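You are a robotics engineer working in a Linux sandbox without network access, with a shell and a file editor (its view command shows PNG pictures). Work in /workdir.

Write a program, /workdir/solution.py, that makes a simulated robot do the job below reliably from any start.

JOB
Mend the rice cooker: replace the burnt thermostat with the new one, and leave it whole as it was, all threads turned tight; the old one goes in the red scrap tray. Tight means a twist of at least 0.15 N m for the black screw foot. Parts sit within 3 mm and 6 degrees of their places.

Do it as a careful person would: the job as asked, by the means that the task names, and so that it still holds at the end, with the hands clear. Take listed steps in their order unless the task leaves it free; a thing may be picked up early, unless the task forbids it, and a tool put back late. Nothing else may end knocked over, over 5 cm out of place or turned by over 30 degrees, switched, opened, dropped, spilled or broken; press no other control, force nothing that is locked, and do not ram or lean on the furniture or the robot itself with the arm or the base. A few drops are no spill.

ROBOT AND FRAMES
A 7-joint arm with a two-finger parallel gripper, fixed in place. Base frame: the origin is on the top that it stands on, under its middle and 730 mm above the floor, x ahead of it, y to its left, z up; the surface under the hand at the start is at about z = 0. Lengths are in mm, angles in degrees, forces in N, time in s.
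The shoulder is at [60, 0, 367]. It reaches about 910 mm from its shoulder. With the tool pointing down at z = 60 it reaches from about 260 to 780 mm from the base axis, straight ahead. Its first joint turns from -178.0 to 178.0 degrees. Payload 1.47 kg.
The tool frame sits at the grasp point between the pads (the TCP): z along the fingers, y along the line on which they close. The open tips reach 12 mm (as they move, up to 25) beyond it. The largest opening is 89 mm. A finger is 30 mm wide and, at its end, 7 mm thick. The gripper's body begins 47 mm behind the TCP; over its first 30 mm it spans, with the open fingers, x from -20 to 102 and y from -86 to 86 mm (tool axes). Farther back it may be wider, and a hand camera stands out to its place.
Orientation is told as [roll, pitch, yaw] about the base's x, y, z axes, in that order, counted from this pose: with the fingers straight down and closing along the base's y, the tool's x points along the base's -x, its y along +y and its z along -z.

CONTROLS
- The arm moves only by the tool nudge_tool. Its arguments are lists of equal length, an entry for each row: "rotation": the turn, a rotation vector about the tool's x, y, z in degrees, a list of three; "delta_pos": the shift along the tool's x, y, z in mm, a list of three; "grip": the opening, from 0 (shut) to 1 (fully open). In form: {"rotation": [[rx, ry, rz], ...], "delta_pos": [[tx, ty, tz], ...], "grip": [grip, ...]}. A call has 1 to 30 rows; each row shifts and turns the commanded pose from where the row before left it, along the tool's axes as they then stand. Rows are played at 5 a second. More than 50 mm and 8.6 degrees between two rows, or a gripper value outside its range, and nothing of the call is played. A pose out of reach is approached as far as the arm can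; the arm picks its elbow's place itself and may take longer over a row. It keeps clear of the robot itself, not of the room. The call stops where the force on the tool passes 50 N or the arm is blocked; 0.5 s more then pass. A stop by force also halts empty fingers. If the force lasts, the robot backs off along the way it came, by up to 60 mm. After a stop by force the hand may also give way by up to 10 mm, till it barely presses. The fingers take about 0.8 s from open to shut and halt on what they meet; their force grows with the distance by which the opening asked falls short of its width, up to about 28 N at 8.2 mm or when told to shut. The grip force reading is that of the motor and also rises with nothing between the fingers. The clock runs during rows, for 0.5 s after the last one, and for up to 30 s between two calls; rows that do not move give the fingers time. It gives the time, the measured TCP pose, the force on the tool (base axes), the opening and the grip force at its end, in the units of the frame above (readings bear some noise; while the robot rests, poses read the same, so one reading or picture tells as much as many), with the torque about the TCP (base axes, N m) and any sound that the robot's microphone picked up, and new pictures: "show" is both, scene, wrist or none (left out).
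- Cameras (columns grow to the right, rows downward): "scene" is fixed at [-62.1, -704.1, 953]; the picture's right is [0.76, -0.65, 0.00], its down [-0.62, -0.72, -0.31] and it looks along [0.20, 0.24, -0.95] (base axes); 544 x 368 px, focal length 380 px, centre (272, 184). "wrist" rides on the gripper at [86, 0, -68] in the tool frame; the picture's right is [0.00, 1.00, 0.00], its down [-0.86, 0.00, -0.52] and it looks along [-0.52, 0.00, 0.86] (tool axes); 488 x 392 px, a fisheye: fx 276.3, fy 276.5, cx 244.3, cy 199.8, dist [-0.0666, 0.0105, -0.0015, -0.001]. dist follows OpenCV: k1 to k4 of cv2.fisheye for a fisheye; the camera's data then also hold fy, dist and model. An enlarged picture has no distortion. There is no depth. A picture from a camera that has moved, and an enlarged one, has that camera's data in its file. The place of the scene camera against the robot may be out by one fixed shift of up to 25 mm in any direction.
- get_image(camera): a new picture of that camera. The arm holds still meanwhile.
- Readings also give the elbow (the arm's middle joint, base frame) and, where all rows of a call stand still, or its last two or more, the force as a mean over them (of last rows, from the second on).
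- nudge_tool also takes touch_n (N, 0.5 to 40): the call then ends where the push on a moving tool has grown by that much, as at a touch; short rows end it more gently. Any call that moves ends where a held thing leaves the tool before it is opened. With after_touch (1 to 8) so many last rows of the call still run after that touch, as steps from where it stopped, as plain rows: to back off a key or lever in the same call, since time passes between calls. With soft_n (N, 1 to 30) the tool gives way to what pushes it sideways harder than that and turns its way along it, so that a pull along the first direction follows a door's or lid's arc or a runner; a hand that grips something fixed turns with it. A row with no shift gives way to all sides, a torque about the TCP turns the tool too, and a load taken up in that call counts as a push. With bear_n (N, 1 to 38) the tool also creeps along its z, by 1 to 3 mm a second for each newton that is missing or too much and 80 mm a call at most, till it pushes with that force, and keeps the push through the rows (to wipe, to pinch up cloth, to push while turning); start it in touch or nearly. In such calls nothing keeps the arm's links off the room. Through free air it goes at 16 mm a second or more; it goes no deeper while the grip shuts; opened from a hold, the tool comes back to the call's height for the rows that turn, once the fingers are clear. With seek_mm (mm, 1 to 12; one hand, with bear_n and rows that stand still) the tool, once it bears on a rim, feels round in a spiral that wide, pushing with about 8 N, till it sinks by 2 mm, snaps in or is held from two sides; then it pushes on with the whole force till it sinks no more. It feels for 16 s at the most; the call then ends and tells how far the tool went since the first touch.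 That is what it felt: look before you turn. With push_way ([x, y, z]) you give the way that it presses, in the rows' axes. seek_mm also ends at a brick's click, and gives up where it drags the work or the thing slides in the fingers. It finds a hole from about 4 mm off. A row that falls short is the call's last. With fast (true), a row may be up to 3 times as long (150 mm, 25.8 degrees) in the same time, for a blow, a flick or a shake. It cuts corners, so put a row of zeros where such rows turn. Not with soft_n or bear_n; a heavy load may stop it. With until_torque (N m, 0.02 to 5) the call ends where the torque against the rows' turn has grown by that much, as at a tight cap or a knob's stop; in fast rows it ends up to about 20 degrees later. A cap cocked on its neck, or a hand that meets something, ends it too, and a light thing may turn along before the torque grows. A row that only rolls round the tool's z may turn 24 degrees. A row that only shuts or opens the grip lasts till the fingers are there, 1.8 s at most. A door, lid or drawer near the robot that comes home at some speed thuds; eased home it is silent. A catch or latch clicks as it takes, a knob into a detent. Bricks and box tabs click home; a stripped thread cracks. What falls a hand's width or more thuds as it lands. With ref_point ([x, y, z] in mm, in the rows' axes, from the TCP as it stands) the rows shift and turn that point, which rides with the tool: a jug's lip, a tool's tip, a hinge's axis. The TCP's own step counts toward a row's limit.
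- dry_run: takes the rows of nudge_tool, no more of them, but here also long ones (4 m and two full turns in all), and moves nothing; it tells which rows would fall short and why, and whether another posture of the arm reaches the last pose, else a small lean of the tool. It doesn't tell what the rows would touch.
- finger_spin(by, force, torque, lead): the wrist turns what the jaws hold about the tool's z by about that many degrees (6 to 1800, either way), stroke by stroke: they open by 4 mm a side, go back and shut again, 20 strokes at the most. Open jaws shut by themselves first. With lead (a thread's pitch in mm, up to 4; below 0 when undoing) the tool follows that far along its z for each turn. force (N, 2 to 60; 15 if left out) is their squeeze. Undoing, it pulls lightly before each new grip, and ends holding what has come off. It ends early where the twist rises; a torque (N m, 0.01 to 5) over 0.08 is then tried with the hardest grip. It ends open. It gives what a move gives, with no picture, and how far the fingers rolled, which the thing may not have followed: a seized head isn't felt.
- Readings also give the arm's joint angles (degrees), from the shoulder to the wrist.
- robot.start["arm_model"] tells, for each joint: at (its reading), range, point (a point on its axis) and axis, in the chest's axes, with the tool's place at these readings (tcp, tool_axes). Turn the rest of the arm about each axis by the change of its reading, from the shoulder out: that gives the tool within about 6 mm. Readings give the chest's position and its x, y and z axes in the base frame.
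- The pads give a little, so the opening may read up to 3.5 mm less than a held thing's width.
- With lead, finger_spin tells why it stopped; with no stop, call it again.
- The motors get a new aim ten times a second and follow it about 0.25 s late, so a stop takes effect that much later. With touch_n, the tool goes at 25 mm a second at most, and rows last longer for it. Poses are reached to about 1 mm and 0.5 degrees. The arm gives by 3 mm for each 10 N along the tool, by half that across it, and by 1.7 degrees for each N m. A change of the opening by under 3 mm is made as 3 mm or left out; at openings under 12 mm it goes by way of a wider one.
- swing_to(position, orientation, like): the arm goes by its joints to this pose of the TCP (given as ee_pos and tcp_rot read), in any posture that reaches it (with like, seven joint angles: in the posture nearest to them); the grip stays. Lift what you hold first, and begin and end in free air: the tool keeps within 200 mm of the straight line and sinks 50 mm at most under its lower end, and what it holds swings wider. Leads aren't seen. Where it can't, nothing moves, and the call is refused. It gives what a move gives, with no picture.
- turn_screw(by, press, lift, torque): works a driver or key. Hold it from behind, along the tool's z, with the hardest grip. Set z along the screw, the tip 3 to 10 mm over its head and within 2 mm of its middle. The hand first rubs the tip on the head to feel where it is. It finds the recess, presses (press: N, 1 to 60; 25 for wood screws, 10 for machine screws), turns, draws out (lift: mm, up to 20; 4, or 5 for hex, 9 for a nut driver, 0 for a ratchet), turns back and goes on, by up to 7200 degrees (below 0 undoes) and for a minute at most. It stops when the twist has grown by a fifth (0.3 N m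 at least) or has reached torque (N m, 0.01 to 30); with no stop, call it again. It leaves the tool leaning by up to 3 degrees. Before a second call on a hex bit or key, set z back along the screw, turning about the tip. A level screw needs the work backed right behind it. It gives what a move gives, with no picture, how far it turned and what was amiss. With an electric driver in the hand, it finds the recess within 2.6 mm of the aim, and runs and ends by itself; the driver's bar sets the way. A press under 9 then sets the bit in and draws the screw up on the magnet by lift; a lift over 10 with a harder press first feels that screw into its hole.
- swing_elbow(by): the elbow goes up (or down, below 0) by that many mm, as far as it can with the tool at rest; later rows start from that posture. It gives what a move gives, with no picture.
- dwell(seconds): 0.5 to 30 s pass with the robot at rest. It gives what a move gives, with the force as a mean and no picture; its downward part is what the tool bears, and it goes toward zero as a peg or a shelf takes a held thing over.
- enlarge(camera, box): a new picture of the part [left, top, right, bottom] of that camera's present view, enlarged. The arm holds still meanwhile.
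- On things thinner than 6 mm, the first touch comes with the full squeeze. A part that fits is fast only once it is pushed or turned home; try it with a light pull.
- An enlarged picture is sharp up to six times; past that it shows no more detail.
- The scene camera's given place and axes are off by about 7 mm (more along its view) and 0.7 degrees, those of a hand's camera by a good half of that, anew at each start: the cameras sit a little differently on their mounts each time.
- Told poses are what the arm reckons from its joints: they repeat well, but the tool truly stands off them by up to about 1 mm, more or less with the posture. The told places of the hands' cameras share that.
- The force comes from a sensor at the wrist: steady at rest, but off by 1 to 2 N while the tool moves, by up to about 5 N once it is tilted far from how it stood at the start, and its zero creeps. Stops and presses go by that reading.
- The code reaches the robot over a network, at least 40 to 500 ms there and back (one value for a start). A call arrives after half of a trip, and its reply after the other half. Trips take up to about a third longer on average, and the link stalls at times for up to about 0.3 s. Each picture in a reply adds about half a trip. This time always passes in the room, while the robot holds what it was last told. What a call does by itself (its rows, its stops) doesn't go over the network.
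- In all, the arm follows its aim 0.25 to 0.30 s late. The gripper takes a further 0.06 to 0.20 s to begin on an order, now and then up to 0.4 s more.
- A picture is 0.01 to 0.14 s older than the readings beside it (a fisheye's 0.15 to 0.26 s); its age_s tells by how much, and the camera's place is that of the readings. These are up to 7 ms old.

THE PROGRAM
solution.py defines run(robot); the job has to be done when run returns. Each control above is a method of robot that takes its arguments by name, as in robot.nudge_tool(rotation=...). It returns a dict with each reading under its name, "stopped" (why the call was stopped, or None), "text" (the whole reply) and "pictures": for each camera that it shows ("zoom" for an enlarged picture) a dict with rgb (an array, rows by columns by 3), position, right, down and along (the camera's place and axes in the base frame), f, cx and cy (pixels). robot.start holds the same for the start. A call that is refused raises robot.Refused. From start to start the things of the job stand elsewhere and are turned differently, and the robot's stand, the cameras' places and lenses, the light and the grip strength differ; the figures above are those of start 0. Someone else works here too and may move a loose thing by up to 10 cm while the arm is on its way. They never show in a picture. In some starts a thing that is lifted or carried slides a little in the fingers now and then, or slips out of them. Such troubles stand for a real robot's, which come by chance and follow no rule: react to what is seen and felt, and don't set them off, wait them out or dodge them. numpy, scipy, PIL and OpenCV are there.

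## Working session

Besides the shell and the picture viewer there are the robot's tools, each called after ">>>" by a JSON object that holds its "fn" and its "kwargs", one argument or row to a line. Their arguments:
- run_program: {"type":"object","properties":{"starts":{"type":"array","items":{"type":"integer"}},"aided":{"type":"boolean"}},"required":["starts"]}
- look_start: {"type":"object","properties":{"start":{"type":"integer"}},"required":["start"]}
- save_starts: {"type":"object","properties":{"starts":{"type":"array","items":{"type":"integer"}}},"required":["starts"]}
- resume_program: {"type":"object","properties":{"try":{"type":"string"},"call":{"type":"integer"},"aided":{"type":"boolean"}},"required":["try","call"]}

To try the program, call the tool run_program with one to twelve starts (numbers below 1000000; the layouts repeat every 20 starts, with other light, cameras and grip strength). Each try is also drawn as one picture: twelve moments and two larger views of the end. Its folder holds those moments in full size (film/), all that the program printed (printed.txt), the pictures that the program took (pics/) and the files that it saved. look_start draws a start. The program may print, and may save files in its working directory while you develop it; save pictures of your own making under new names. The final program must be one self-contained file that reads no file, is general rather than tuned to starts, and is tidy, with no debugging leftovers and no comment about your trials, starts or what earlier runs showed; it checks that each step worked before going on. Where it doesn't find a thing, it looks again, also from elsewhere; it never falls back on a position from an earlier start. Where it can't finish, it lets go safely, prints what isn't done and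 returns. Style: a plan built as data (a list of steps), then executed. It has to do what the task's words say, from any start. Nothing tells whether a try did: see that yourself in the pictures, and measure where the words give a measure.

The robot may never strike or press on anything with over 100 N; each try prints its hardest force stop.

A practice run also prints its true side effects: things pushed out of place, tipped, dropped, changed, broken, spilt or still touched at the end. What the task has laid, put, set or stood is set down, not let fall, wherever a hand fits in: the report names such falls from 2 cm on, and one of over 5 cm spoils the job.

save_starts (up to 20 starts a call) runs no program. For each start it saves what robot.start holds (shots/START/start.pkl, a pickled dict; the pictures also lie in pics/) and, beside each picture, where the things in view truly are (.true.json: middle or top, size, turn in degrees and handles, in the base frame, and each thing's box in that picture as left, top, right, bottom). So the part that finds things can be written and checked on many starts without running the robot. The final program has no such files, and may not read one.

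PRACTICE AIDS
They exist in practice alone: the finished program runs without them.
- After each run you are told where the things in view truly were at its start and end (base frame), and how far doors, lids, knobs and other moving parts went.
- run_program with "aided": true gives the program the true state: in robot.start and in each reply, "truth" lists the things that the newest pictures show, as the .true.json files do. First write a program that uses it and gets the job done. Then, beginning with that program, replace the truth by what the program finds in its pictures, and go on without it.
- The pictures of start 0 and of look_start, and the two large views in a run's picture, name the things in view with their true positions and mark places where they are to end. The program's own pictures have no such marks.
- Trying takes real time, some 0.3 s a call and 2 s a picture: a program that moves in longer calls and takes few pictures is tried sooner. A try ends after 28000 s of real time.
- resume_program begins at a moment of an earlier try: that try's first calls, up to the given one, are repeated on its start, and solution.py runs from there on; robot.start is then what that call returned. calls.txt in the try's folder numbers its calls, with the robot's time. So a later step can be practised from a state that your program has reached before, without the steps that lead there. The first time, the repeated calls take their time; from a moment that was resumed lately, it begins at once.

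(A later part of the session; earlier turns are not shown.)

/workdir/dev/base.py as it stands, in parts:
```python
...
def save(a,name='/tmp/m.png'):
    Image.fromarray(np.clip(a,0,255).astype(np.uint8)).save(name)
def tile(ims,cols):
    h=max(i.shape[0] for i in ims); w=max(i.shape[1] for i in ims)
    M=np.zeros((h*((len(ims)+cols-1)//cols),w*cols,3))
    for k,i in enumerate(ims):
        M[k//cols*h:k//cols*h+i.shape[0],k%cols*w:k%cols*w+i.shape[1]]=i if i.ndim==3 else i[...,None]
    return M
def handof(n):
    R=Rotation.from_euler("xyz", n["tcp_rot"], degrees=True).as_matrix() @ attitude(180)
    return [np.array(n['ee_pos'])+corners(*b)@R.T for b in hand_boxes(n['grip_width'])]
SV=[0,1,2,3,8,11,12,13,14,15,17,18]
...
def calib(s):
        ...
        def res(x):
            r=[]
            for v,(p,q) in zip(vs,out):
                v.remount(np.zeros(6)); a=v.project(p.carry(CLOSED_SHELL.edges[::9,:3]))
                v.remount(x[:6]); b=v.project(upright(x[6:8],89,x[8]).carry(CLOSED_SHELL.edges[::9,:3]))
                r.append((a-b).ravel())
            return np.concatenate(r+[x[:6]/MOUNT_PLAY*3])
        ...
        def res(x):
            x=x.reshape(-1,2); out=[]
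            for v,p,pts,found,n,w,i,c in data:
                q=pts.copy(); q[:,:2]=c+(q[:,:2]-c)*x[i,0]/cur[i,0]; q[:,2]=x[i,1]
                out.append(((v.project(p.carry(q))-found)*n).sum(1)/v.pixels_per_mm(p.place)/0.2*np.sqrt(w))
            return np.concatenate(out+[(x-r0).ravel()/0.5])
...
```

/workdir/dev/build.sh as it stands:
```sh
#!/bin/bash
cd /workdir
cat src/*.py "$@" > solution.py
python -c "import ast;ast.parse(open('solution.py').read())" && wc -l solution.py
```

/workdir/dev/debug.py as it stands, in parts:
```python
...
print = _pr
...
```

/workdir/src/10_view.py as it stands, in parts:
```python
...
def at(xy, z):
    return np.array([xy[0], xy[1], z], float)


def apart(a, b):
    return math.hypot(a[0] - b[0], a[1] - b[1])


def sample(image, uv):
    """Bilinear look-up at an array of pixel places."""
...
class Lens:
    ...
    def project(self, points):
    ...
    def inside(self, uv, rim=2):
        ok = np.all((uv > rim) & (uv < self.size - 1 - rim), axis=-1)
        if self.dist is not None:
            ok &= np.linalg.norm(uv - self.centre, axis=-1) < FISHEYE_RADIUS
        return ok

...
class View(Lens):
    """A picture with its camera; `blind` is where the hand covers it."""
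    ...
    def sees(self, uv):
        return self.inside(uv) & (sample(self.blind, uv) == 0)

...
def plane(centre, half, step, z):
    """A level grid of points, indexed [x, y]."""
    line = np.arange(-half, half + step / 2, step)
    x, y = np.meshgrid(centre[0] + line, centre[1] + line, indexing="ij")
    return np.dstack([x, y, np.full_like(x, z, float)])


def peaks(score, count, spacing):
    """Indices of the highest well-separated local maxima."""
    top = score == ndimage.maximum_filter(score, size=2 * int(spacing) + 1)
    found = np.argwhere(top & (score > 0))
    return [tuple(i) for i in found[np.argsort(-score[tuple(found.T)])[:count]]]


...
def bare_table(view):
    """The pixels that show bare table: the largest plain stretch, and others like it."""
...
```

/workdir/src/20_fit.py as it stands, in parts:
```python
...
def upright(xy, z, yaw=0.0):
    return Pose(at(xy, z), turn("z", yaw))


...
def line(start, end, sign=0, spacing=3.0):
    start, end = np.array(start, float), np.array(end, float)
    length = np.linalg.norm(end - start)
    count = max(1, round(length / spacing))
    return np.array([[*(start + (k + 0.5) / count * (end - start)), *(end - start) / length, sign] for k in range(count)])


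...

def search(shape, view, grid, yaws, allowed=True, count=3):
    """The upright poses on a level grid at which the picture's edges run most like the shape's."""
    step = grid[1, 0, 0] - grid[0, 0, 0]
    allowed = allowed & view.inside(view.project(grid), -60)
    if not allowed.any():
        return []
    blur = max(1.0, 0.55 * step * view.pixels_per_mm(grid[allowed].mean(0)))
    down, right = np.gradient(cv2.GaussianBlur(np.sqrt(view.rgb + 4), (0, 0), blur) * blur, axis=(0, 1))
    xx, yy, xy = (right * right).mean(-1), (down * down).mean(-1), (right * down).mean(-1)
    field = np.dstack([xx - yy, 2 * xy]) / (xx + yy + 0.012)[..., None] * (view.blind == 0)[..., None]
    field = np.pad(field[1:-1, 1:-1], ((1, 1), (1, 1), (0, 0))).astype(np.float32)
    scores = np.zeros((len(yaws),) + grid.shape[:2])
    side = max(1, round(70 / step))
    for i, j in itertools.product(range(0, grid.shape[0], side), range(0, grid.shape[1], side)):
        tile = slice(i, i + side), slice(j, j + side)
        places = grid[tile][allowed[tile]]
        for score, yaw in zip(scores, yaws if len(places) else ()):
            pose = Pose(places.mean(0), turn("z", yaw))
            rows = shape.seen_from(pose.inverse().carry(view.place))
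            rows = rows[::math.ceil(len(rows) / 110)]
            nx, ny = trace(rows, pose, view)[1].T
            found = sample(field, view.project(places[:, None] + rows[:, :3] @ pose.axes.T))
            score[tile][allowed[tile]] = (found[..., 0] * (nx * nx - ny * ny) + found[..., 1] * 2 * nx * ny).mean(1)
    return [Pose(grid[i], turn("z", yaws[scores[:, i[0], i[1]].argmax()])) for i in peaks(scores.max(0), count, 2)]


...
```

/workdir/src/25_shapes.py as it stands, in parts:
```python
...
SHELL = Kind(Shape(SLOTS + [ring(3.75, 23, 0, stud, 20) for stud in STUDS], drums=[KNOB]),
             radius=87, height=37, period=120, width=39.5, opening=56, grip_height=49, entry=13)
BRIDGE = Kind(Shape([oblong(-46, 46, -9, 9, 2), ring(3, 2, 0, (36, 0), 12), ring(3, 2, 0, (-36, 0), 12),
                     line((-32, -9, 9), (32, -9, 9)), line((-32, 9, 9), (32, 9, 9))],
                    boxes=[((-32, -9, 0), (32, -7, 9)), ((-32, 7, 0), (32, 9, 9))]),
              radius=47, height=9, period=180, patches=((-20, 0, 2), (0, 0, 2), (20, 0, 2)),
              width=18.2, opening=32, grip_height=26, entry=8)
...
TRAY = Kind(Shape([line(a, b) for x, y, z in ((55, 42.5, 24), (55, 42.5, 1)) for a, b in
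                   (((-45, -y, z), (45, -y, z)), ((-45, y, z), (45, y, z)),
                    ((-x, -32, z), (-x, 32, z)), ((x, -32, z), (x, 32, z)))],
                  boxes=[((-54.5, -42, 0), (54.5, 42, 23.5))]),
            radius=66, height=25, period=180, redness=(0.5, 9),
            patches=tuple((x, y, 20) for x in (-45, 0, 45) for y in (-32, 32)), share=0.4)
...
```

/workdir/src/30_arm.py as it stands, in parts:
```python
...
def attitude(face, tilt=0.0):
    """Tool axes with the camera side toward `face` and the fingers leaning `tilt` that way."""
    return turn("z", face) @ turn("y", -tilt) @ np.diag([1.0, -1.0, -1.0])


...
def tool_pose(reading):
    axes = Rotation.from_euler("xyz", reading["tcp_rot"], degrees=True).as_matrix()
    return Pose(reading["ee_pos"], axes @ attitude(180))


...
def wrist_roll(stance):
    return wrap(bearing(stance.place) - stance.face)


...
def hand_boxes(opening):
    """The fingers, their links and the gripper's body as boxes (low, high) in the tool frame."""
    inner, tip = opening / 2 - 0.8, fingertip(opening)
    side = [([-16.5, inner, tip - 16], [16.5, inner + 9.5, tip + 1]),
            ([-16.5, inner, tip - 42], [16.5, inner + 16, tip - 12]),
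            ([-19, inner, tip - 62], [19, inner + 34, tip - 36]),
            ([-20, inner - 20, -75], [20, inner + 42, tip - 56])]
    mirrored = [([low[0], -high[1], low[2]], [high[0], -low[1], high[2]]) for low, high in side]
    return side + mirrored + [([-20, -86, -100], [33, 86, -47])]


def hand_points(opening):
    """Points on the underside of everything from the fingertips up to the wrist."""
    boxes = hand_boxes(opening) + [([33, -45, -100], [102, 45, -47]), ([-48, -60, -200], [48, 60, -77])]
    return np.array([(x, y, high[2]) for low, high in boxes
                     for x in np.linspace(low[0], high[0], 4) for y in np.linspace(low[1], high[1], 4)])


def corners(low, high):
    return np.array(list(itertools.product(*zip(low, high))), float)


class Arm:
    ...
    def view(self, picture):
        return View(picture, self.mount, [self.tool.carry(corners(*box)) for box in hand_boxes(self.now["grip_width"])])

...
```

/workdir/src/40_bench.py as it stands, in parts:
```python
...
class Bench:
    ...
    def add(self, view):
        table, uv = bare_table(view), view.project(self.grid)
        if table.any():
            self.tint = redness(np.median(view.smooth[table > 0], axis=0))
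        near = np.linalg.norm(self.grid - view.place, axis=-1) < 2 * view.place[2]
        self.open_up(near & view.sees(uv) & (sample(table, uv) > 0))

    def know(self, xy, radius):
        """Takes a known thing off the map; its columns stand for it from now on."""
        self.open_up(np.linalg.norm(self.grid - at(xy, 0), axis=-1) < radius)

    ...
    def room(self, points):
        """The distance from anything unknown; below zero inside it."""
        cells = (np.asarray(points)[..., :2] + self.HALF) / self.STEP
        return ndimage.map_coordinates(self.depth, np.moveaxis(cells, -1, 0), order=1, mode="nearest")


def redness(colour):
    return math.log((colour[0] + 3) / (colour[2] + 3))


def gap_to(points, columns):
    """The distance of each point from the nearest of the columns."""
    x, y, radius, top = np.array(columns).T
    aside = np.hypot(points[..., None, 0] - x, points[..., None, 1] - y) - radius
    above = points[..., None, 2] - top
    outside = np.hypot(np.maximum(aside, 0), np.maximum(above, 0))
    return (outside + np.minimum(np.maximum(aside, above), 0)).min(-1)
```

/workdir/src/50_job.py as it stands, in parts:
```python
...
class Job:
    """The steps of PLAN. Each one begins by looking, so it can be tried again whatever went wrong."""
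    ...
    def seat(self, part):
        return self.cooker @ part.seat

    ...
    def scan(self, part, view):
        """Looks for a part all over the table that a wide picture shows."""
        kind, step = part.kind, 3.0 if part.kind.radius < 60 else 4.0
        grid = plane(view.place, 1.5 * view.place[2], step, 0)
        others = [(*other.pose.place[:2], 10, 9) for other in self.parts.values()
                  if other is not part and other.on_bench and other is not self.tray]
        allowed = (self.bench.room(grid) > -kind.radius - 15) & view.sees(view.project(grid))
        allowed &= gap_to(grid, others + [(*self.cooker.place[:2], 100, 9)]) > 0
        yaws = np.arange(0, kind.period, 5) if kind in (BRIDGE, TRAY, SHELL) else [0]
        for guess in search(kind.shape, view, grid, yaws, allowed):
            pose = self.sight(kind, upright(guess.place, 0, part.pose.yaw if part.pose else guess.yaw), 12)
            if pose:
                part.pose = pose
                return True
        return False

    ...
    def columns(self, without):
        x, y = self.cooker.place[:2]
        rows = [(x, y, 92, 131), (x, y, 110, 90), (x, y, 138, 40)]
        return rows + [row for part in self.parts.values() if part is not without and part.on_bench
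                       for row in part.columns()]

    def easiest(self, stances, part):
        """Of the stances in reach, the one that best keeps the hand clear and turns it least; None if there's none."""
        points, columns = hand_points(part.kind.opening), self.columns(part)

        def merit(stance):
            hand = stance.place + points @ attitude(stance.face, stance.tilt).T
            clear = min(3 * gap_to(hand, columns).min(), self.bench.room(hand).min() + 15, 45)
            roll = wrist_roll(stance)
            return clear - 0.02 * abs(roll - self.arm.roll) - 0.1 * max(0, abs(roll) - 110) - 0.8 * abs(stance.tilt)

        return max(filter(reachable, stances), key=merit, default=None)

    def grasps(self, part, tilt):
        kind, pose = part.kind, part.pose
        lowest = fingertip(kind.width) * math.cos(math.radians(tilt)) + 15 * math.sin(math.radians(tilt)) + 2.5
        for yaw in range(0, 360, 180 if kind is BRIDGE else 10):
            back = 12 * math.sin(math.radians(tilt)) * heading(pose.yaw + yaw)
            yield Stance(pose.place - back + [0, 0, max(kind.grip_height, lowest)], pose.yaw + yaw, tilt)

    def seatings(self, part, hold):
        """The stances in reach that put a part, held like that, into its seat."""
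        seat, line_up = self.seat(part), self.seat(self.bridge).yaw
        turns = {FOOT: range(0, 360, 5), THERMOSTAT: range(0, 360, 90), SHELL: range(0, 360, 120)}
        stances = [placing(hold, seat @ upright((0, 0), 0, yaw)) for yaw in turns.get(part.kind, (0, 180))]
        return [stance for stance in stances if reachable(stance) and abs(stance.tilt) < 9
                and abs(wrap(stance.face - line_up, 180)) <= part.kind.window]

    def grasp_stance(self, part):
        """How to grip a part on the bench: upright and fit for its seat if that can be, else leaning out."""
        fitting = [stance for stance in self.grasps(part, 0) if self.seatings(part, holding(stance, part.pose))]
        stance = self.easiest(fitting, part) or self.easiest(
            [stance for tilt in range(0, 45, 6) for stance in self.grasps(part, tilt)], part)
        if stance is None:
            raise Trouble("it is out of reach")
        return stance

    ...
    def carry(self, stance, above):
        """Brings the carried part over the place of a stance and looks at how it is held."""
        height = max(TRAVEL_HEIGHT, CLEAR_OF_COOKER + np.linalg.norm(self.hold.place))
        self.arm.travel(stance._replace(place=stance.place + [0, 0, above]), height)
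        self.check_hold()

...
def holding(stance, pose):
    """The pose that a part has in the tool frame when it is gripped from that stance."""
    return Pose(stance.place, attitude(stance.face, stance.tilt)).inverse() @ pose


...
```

View /tmp/m.png

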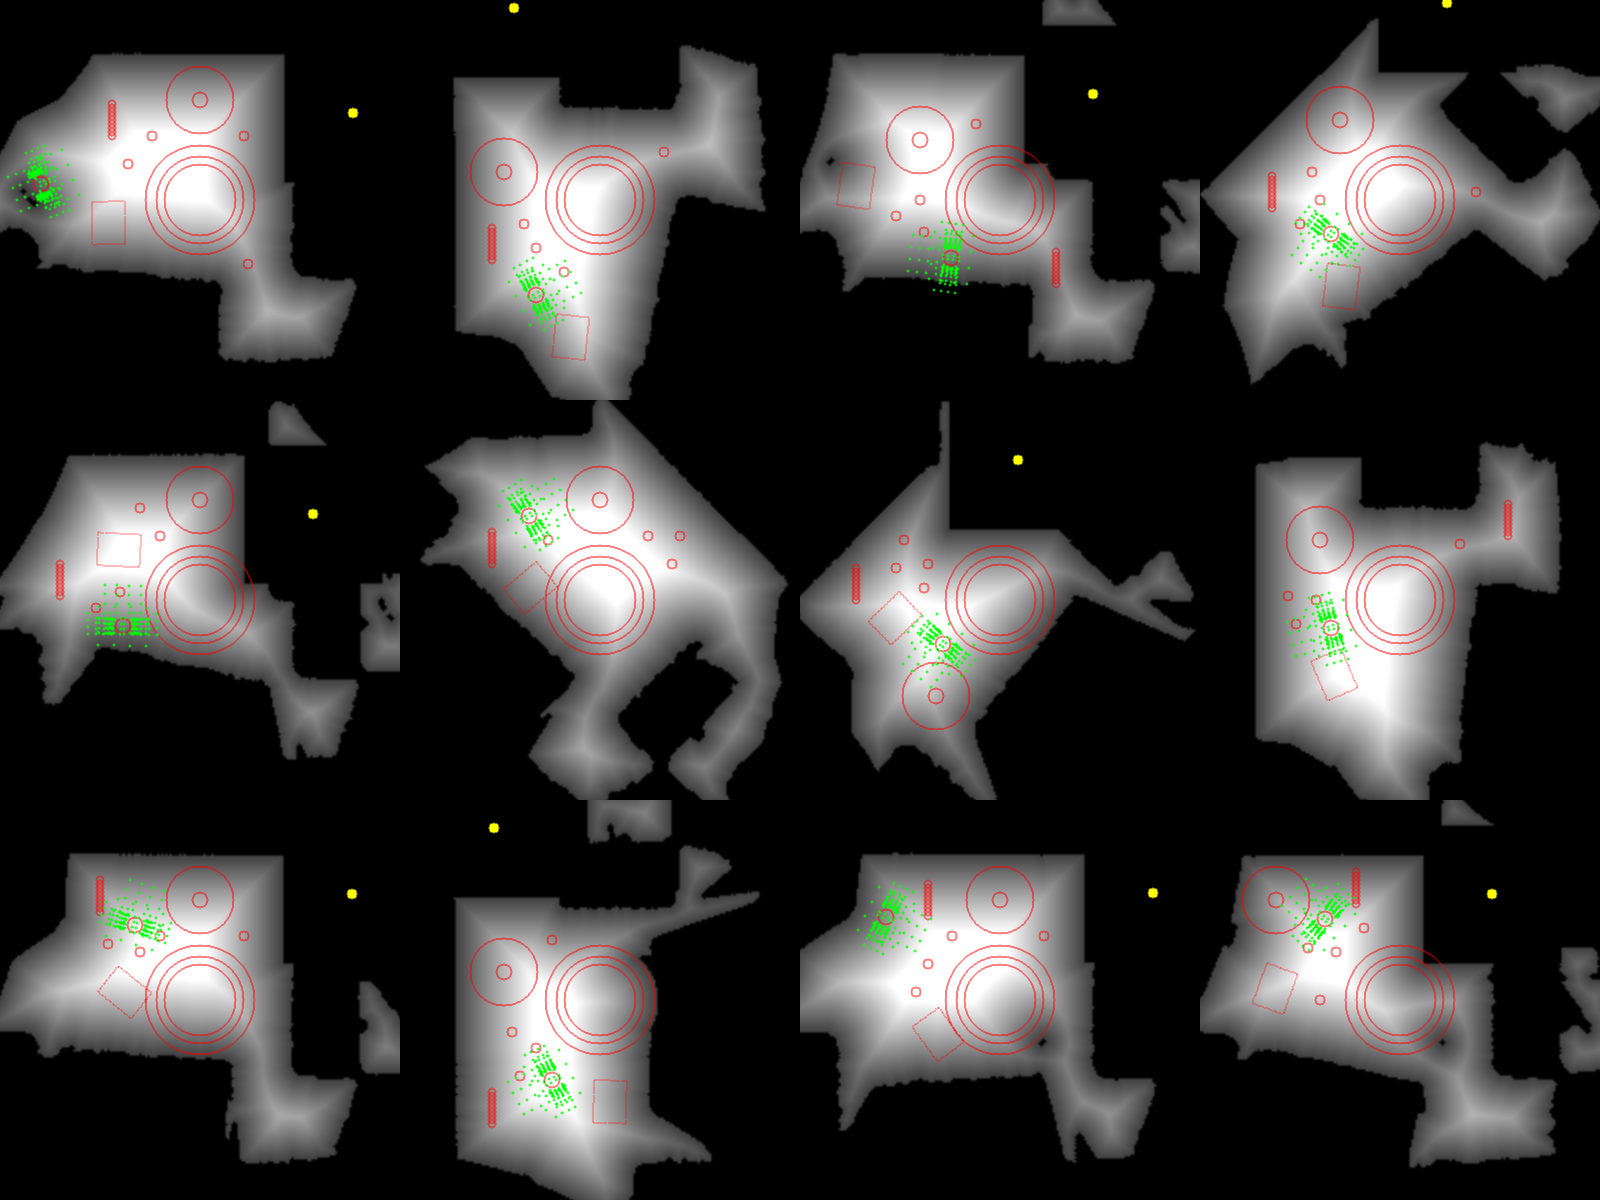

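```bash
cd /workdir && ls runs/009_start0/film runs/007_start0/film; python -c "
from PIL import Image;import glob
print(Image.open(sorted(glob.glob('runs/009_start0/film/*'))[0]).size)"; cat > /tmp/a.py <<'E'
exec(open('/workdir/dev/base.py').read())
ims=[]
for s in range(20):
    st=pickle.load(open(f'/workdir/shots/{s}/start.pkl','rb')); v=View(st['pictures']['scene']); T=tool_pose(st)
    uv=v.project(T.carry([20,0,-50]))
    if not v.inside(uv,40): continue
    k=4; im=cv2.resize(255*(v.rgb/255)**0.7,None,fx=k,fy=k,interpolation=cv2.INTER_CUBIC)
    for low,high in hand_boxes(88.7)[-1:]+[([33,-45,-100],[102,45,-47]),([-48,-60,-200],[48,60,-77])]:
        c=(v.project(T.carry(corners(low,high)))+.5)*k
        for i,j in itertools.combinations(range(8),2):
            if bin(i^j).count('1')==1: cv2.line(im,tuple(map(int,c[i])),tuple(map(int,c[j])),(255,0,0),1)
    ims.append(cv2.getRectSubPix(im,(480,480),tuple(map(float,uv*k))))
save(tile(ims[:8],4))
E
python /tmp/a.py
```

```text
runs/007_start0/film:
00_103s.png
01_119s.png
02_141s.png
03_160s.png
04_180s.png
05_202s.png
06_241s.png
07_269s.png
08_299s.png
09_333s.png
10_389s.png
11_410s.png

runs/009_start0/film:
00_411s.png
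01_432s.png
02_456s.png
03_456s.png
04_480s.png
05_507s.png
06_536s.png
07_564s.png
08_597s.png
09_597s.png
10_628s.png
11_642s.png
(640, 400)
```

View /tmp/m.png

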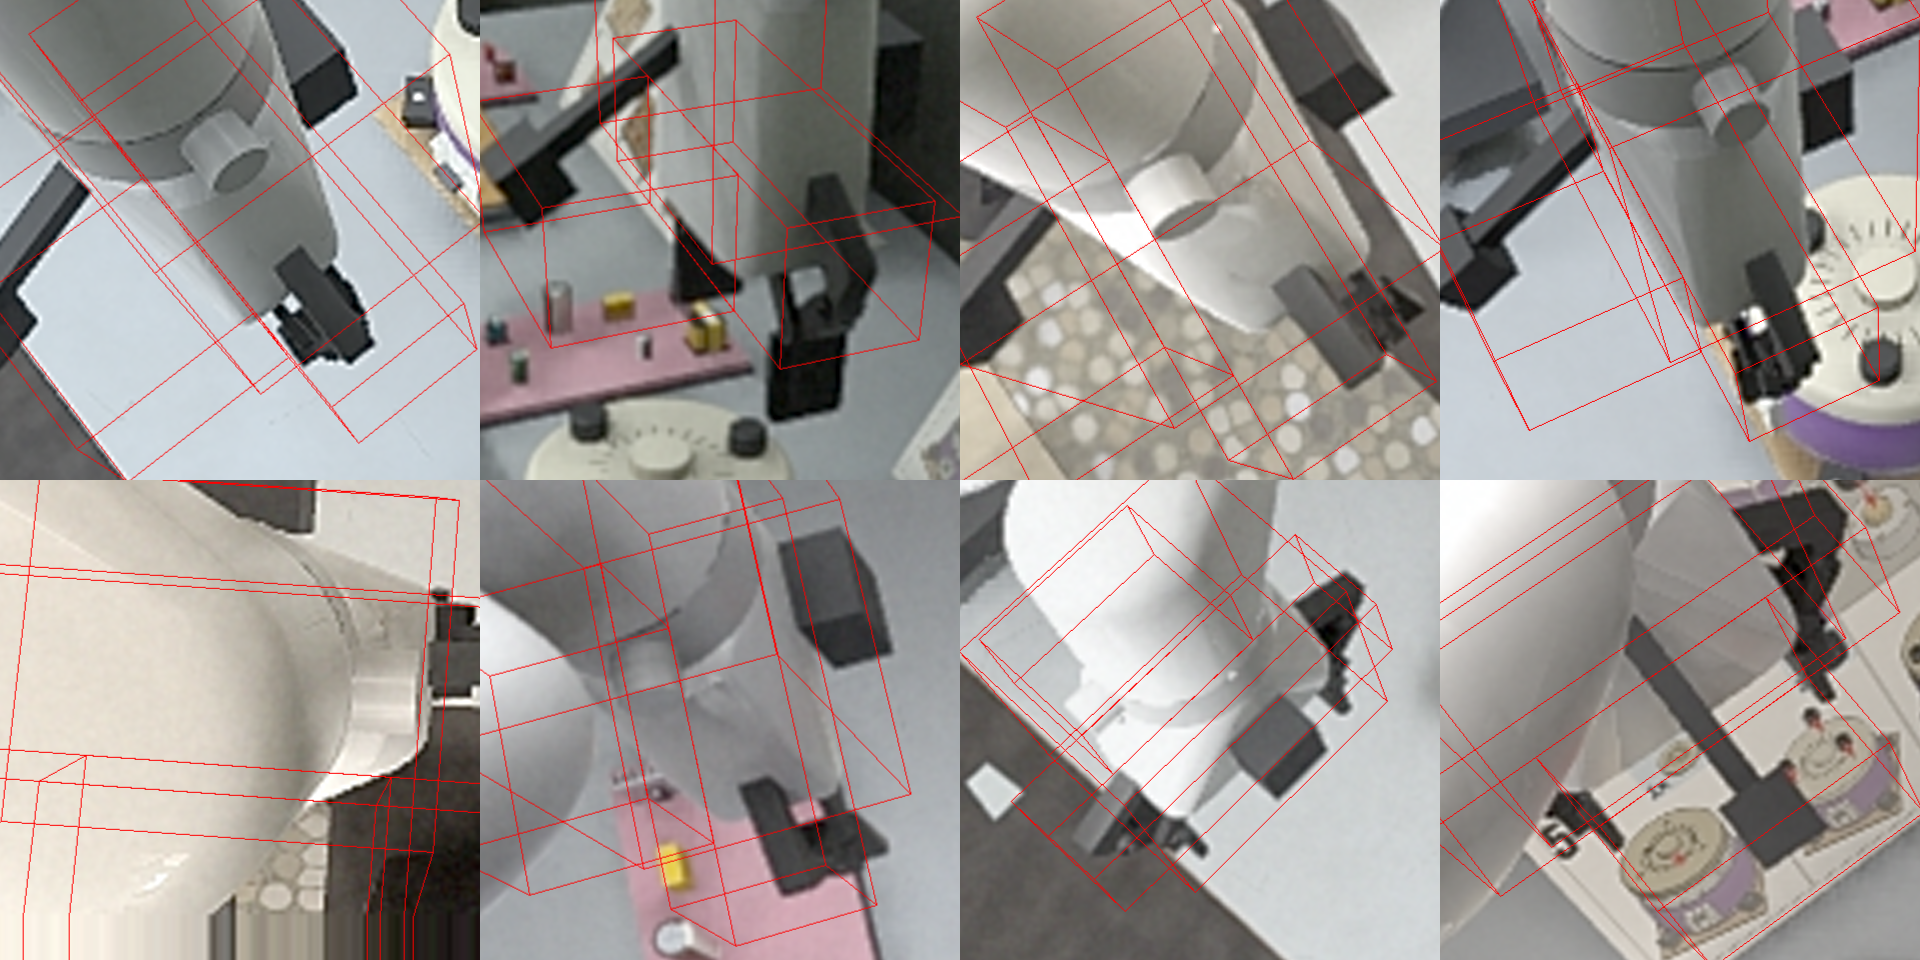

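```bash
cd /workdir && python - <<'E'
def sub(p,a,b,n=1):
    s=open(p).read(); assert s.count(a)>=1,(p,a); open(p,'w').write(s.replace(a,b))
A='/workdir/src/30_arm.py'; J='/workdir/src/50_job.py'; F='/workdir/src/20_fit.py'
sub(A,'[([-20, -86, -100], [33, 86, -47])]','[([-25, -56, -100], [33, 56, -47])]')
sub(A,'''    boxes = hand_boxes(opening) + [([33, -45, -100], [102, 45, -47]), ([-48, -60, -200], [48, 60, -77])]
''','''    camera, wrist, socket = ([33, -20, -100], [104, 20, -47]), ([-42, -52, -200], [42, 52, -77]), ([-72, -22, -150], [-42, 22, -77])
    boxes = hand_boxes(opening) + [camera, wrist, socket]
''')
sub(F,'''def search(shape, view, grid, yaws, allowed=True, count=3):
    """The upright poses on a level grid at which the picture's edges run most like the shape's."""
    step = grid[1, 0, 0] - grid[0, 0, 0]
    allowed = allowed & view.inside(view.project(grid), -60)
''','''def search(shape, view, grid, yaws, likely=1.0):
    """The three upright poses on a level grid at which the picture's edges run most like the shape's."""
    step = grid[1, 0, 0] - grid[0, 0, 0]
    allowed = view.inside(view.project(grid), -60) & (likely > 0)
''')
sub(F,'peaks(scores.max(0), count, 2)]','peaks(scores.max(0) * likely, 3, 2)]')
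sub(J,'''        allowed = (self.bench.room(grid) > -kind.radius - 15) & view.sees(view.project(grid))
        allowed &= gap_to(grid, others + [(*self.cooker.place[:2], 100, 9)]) > 0
        yaws = np.arange(0, kind.period, 5) if kind in (BRIDGE, TRAY, SHELL) else [0]
        for guess in search(kind.shape, view, grid, yaws, allowed):
''','''        table, middle = bare_table(view), view.project(grid + [0, 0, kind.height / 2])
        off = np.linalg.norm(plane((0, 0), step * round((kind.radius + 45) / step), step, 0), axis=-1)
        collar = ((off > kind.radius + 25) & (off < kind.radius + 45)).astype(np.float32)
        bare_round = cv2.filter2D(sample(table, view.project(grid)).astype(np.float32), -1, collar / collar.sum())
        could_be = view.sees(middle) & (sample(table, middle) == 0) & (bare_round > 0.15)
        could_be &= gap_to(grid, others + [(*self.cooker.place[:2], 100, 9)]) > 0
        if kind is TRAY:
            could_be &= redness(sample(view.smooth, middle)) - self.bench.tint > TRAY.redness[0]
        yaws = np.arange(0, kind.period, 5) if kind in (BRIDGE, TRAY, SHELL) else [0]
        for guess in search(kind.shape, view, grid, yaws, could_be * (0.2 + bare_round)):
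''')
sub('/workdir/src/40_bench.py','return math.log((colour[0] + 3) / (colour[2] + 3))','return np.log((colour[..., 0] + 3) / (colour[..., 2] + 3))')
sub(J,'''    def easiest(self, stances, part):''','''    def easiest(self, stances, part, bonus=lambda stance: 0):''')
sub(J,'''            return clear - 0.02 * abs(roll - self.arm.roll) - 0.1 * max(0, abs(roll) - 110) - 0.8 * abs(stance.tilt)
''','''            effort = 0.02 * abs(roll - self.arm.roll) + 0.1 * max(0, abs(roll) - 110) + 0.8 * abs(stance.tilt)
            return clear - effort + bonus(stance)
''')
sub(J,'''        """How to grip a part on the bench: upright and fit for its seat if that can be, else leaning out."""
        fitting = [stance for stance in self.grasps(part, 0) if self.seatings(part, holding(stance, part.pose))]
        stance = self.easiest(fitting, part) or self.easiest(
            [stance for tilt in range(0, 45, 6) for stance in self.grasps(part, tilt)], part)
''','''        """How to grip a part on the bench: if it can be, so that the same grip puts it into its seat."""
        stances = [stance for tilt in (0, 12, 18, 24, 30, 36, 42) for stance in self.grasps(part, tilt)]
        stance = self.easiest(stances, part, lambda stance: 20 * (
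            stance.tilt == 0 and bool(self.seatings(part, holding(stance, part.pose)))))
''')
E
python /tmp/a2.py 2>/dev/null; cat > /tmp/a.py <<'E'
exec(open('/workdir/dev/base.py').read())
import time
class R: pass
for s in SV:
    saved,start,vs,mount,p=calib(s)
    r=R(); r.start=start; job=Job(r); job.cooker=p
    t1=time.time()
    ws=[View(saved[i][0],mount,handof(saved[i][1])) for i in (0,2,4)]
    for w in ws: job.bench.add(w)
    job.bench.know(p.place,142)
    out=[]
    for name,tn in (('tray','scrap tray'),('new thermostat','new thermostat')):
        T=[t for t in saved[-1][1]['truth']+start['truth'] if t['name']==tn][0]; c=T.get('centre',T.get('top'))
        part=job.parts[name]; res=[]
        for w in ws:
            got=[]
            job.sight=lambda k,g,sp: got.append(round(apart(g.place,c)))
            job.scan(part,w); res.append(got if w.sees(w.project(at(c,15))) else '-')
        part.pose=upright(c,0,T['yaw']); job.bench.know(c,part.kind.radius+22); out.append(res)
    t2=time.time()
    new=job.parts['new thermostat']; stc=job.grasp_stance(new)
    hp=stc.place+hand_points(51)@attitude(stc.face,stc.tilt).T
    print(s,out,round(t2-t1,1),'grasp',round(stc.face),stc.tilt,round(wrist_roll(stc)),'gap',gap_to(hp,job.columns(new)).min().round(),job.bench.room(hp).min().round(),bool(job.seatings(new,holding(stc,new.pose))),round(time.time()-t2,1))
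E
python /tmp/a.py
```

```text
0 [[[4, 514, 216], '-', [2, 495, 467]], [[6, 470, 329], '-', '-']] 2.5 grasp 291 24 -12 gap 75.0 1.0 False 0.0
1 [[[4, 412, 128], '-', [3, 653, 260]], [[4, 30, 389], [2, 284, 224], [3, 323, 188]]] 2.2 grasp 116 0 -111 gap 24.0 133.0 True 0.1
2 [[[5, 660, 924], '-', [4, 23, 59]], [[5, 691, 224], '-', [3, 195, 210]]] 2.5 grasp 213 0 102 gap 8.0 -10.0 True 0.1
3 [[[4, 8, 137], '-', [4, 775, 750]], [[2, 288, 86], [0, 175, 326], [2, 110, 257]]] 2.5 grasp 322 0 9 gap 21.0 140.0 True 0.1
8 [[[3, 15, 545], [1, 549, 565], [4, 18, 396]], [[4, 300, 189], '-', [4, 482, 543]]] 2.9 grasp 219 0 76 gap 10.0 -12.0 True 0.1
11 [[[2, 639, 422], [1, 195, 221], [425, 1, 437]], [[3, 209, 349], [1, 361, 173], [393, 0, 412]]] 2.6 grasp 482 0 -116 gap 58.0 112.0 True 0.1
12 [[[2, 127, 44], [4, 590, 575], [16, 3, 570]], [[1, 258, 272], [2, 13, 277], [2, 11, 116]]] 2.6 grasp -50 0 25 gap 15.0 113.0 True 0.1
13 [[[1, 51, 438], [1, 555, 49], [17, 2, 551]], [[2, 102, 114], [0, 214, 223], [2, 101, 175]]] 2.6 grasp 286 0 84 gap 15.0 88.0 True 0.1
14 [[[1, 493, 731], [5, 503, 491], [1, 290, 174]], [[2, 260, 144], [3, 28, 19], [4, 29, 269]]] 2.9 grasp 162 0 110 gap 52.0 73.0 True 0.1
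15 [[[2, 846, 545], '-', [4, 153, 70]], [[2, 136, 774], [3, 282, 301], [2, 289, 33]]] 2.5 grasp 297 0 77 gap 53.0 140.0 True 0.1
17 [[[2, 432, 193], [0, 435, 450], [2, 331, 260]], [[3, 250, 380], [1, 34, 198], [1, 34, 236]]] 2.4 grasp 524 0 106 gap 147.0 57.0 True 0.1
18 [[[2, 856, 872], [3, 613, 628], [1, 51, 414]], ['-', [2, 30, 205], [3, 36, 168]]] 2.5 grasp 189 0 82 gap 93.0 58.0 True 0.1
```

```bash
cd /workdir && dev/build.sh dev/debug.py
```

```text
1484 solution.py
```

>>> {"fn": "run_program", "kwargs": {
  "starts": [0,2,11,15],
  "aided": true
}}

```text
start 0: the program ran to its end; ended at 1057 s after 751 calls; force stops 0; side effects: none; picture: runs/012_start0/film.png
truly, at the start (base frame, mm): new thermostat middle [179.0, -780.0, 14.0], turned -49.0 degrees; cream base shell middle [217.0, -380.0, 107.0], turned -90.0 degrees; black screw foot middle [277.0, -380.0, 121.0], turned -90.0 degrees; black screw foot middle [187.0, -432.0, 121.0], turned -90.0 degrees; black screw foot middle [187.0, -328.0, 121.0], turned -90.0 degrees; scrap tray top [276.0, -610.0, 4.0], turned 1.0 degrees
truly, at the end (base frame, mm): new thermostat middle [86.0, -621.0, 14.0], turned -100.0 degrees; coil spring middle [58.0, -270.0, 6.0], turned 169.0 degrees; cream base shell middle [-32.0, -380.0, 19.0], turned -100.0 degrees; metal bridge middle [17.0, -599.0, 5.0], turned -111.0 degrees; black screw foot middle [57.0, -501.0, 10.0], turned 129.0 degrees; black screw foot middle [376.0, -262.0, 10.0], turned 116.0 degrees; black screw foot middle [127.0, -561.0, 10.0], turned -118.0 degrees; burnt thermostat middle [276.0, -611.0, 18.0], turned -91.0 degrees; scrap tray top [276.0, -610.0, 4.0], turned 1.0 degrees; red scrap tray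 middle [276.0, -610.0, 13.0], turned 1.0 degrees
take_off foot 1: the fingers didn't close on it
take_off foot 2: the fingers didn't close on it
take_off foot 3: the fingers didn't close on it
take_off shell: it meets nothing to stand on
  setting it down: it meets nothing to stand on
put_in new thermostat: it slipped out of the fingers
put_in new thermostat: it meets no seat
put_in new thermostat: it meets no seat
put_in new thermostat: it meets no seat
put_in new thermostat: it meets no seat
put_in new thermostat: it meets no seat
put_in new thermostat: it meets no seat
Not done: put_in new thermostat; put_in spring; clip_on bridge; put_in shell; screw_on foot 1; screw_on foot 2; screw_on foot 3; scrap burnt thermostat
cpu 19

start 2: the program ran to its end; ended at 1140 s after 828 calls; force stops 0; side effects: none; picture: runs/012_start2/film.png
truly, at the start (base frame, mm): new thermostat middle [411.0, -354.0, 14.0], turned -77.0 degrees; cream base shell middle [267.0, -230.0, 107.0], turned -90.0 degrees; black screw foot middle [327.0, -230.0, 121.0], turned -90.0 degrees; black screw foot middle [237.0, -282.0, 121.0], turned -90.0 degrees; black screw foot middle [237.0, -178.0, 121.0], turned -90.0 degrees; scrap tray top [231.0, -591.0, 4.0], turned -8.0 degrees; red scrap tray middle [231.0, -591.0, 13.0], turned -8.0 degrees
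truly, at the end (base frame, mm): cream base shell middle [267.0, -230.0, 107.0], turned -91.0 degrees; black screw foot middle [327.0, -230.0, 122.0], turned 4.0 degrees; black screw foot middle [237.0, -282.0, 121.0], turned 120.0 degrees; black screw foot middle [237.0, -178.0, 122.0], turned 60.0 degrees; burnt thermostat middle [228.0, -597.0, 18.0], turned -97.0 degrees; scrap tray top [231.0, -591.0, 4.0], turned -8.0 degrees; red scrap tray middle [231.0, -591.0, 13.0], turned -8.0 degrees
take_off foot 2: the fingers didn't close on it
take_off foot 3: the fingers didn't close on it
put_in shell: it meets no seat
  setting it down: it meets nothing to stand on
The rice cooker is mended.
cpu 17

start 11: the program ran to its end; ended at 1399 s after 850 calls; force stops 0; side effects: none; picture: runs/012_start11/film.png
truly, at the start (base frame, mm): new thermostat middle [382.0, 35.0, 14.0], turned 142.0 degrees; cream base shell middle [592.0, 214.0, 107.0], turned -135.0 degrees; black screw foot middle [634.0, 172.0, 121.0], turned -135.0 degrees; black screw foot middle [534.0, 199.0, 121.0], turned -135.0 degrees; black screw foot middle [607.0, 272.0, 121.0], turned -135.0 degrees; scrap tray top [561.0, 40.0, 4.0], turned 130.0 degrees
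truly, at the end (base frame, mm): new thermostat middle [592.0, 214.0, 78.0], turned -135.0 degrees; cream base shell middle [591.0, 215.0, 107.0], turned -135.0 degrees; metal bridge middle [592.0, 214.0, 103.0], turned -135.0 degrees; black screw foot middle [634.0, 172.0, 121.0], turned 69.0 degrees; black screw foot middle [534.0, 199.0, 122.0], turned 131.0 degrees; black screw foot middle [607.0, 272.0, 122.0], turned 117.0 degrees; burnt thermostat middle [561.0, 41.0, 18.0], turned 60.0 degrees; scrap tray top [562.0, 40.0, 4.0], turned 130.0 degrees; rice cooker leaflet middle [709.0, -72.0, 133.0], turned -132.0 degrees; red scrap tray middle [562.0, 40.0, 13.0], turned 130.0 degrees
take_off foot 1: the fingers didn't close on it
take_off foot 2: it slipped out of the fingers
take_off foot 3: the fingers didn't close on it
put_in shell: it meets no seat
The rice cooker is mended.
cpu 17

start 15: the program ran to its end; ended at 2647 s after 1646 calls; force stops 0; side effects: none; picture: runs/012_start15/film.png
truly, at the start (base frame, mm): new thermostat middle [631.0, 147.0, 14.0], turned 47.0 degrees; cream base shell middle [430.0, 267.0, 107.0], turned 0.0 degrees; black screw foot middle [430.0, 327.0, 121.0], turned 0.0 degrees; black screw foot middle [482.0, 237.0, 121.0], turned 0.0 degrees; black screw foot middle [378.0, 237.0, 121.0], turned 0.0 degrees; scrap tray top [686.0, 291.0, 4.0], turned 179.0 degrees
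truly, at the end (base frame, mm): cream base shell middle [430.0, 267.0, 107.0], turned 119.0 degrees; metal bridge middle [430.0, 267.0, 103.0], turned 0.0 degrees; black screw foot middle [430.0, 327.0, 122.0], turned -122.0 degrees; black screw foot middle [378.0, 237.0, 121.0], turned -101.0 degrees; black screw foot middle [461.0, 197.0, 122.0], turned -150.0 degrees; burnt thermostat middle [687.0, 291.0, 18.0], turned -91.0 degrees; scrap tray top [686.0, 291.0, 4.0], turned 179.0 degrees; rice cooker leaflet middle [489.0, 488.0, 133.0], turned -1.0 degrees; red scrap tray middle [686.0, 291.0, 13.0], turned 179.0 degrees
take_off foot 1: the fingers didn't close on it
take_off foot 2: the fingers didn't close on it
take_off foot 3: the fingers didn't close on it
take_off shell: it meets nothing to stand on
put_in new thermostat: it meets no seat
screw_on foot 2: the fingers didn't close on it
screw_on foot 3: it can't be made out from close by
screw_on foot 3: it is nowhere to be seen
screw_on foot 3: the fingers didn't close on it
screw_on foot 3: it is nowhere to be seen
screw_on foot 3: it is nowhere to be seen
screw_on foot 3: it is nowhere to be seen
screw_on foot 3: it is nowhere to be seen
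Not done: screw_on foot 3; scrap burnt thermostat
cpu 90
```

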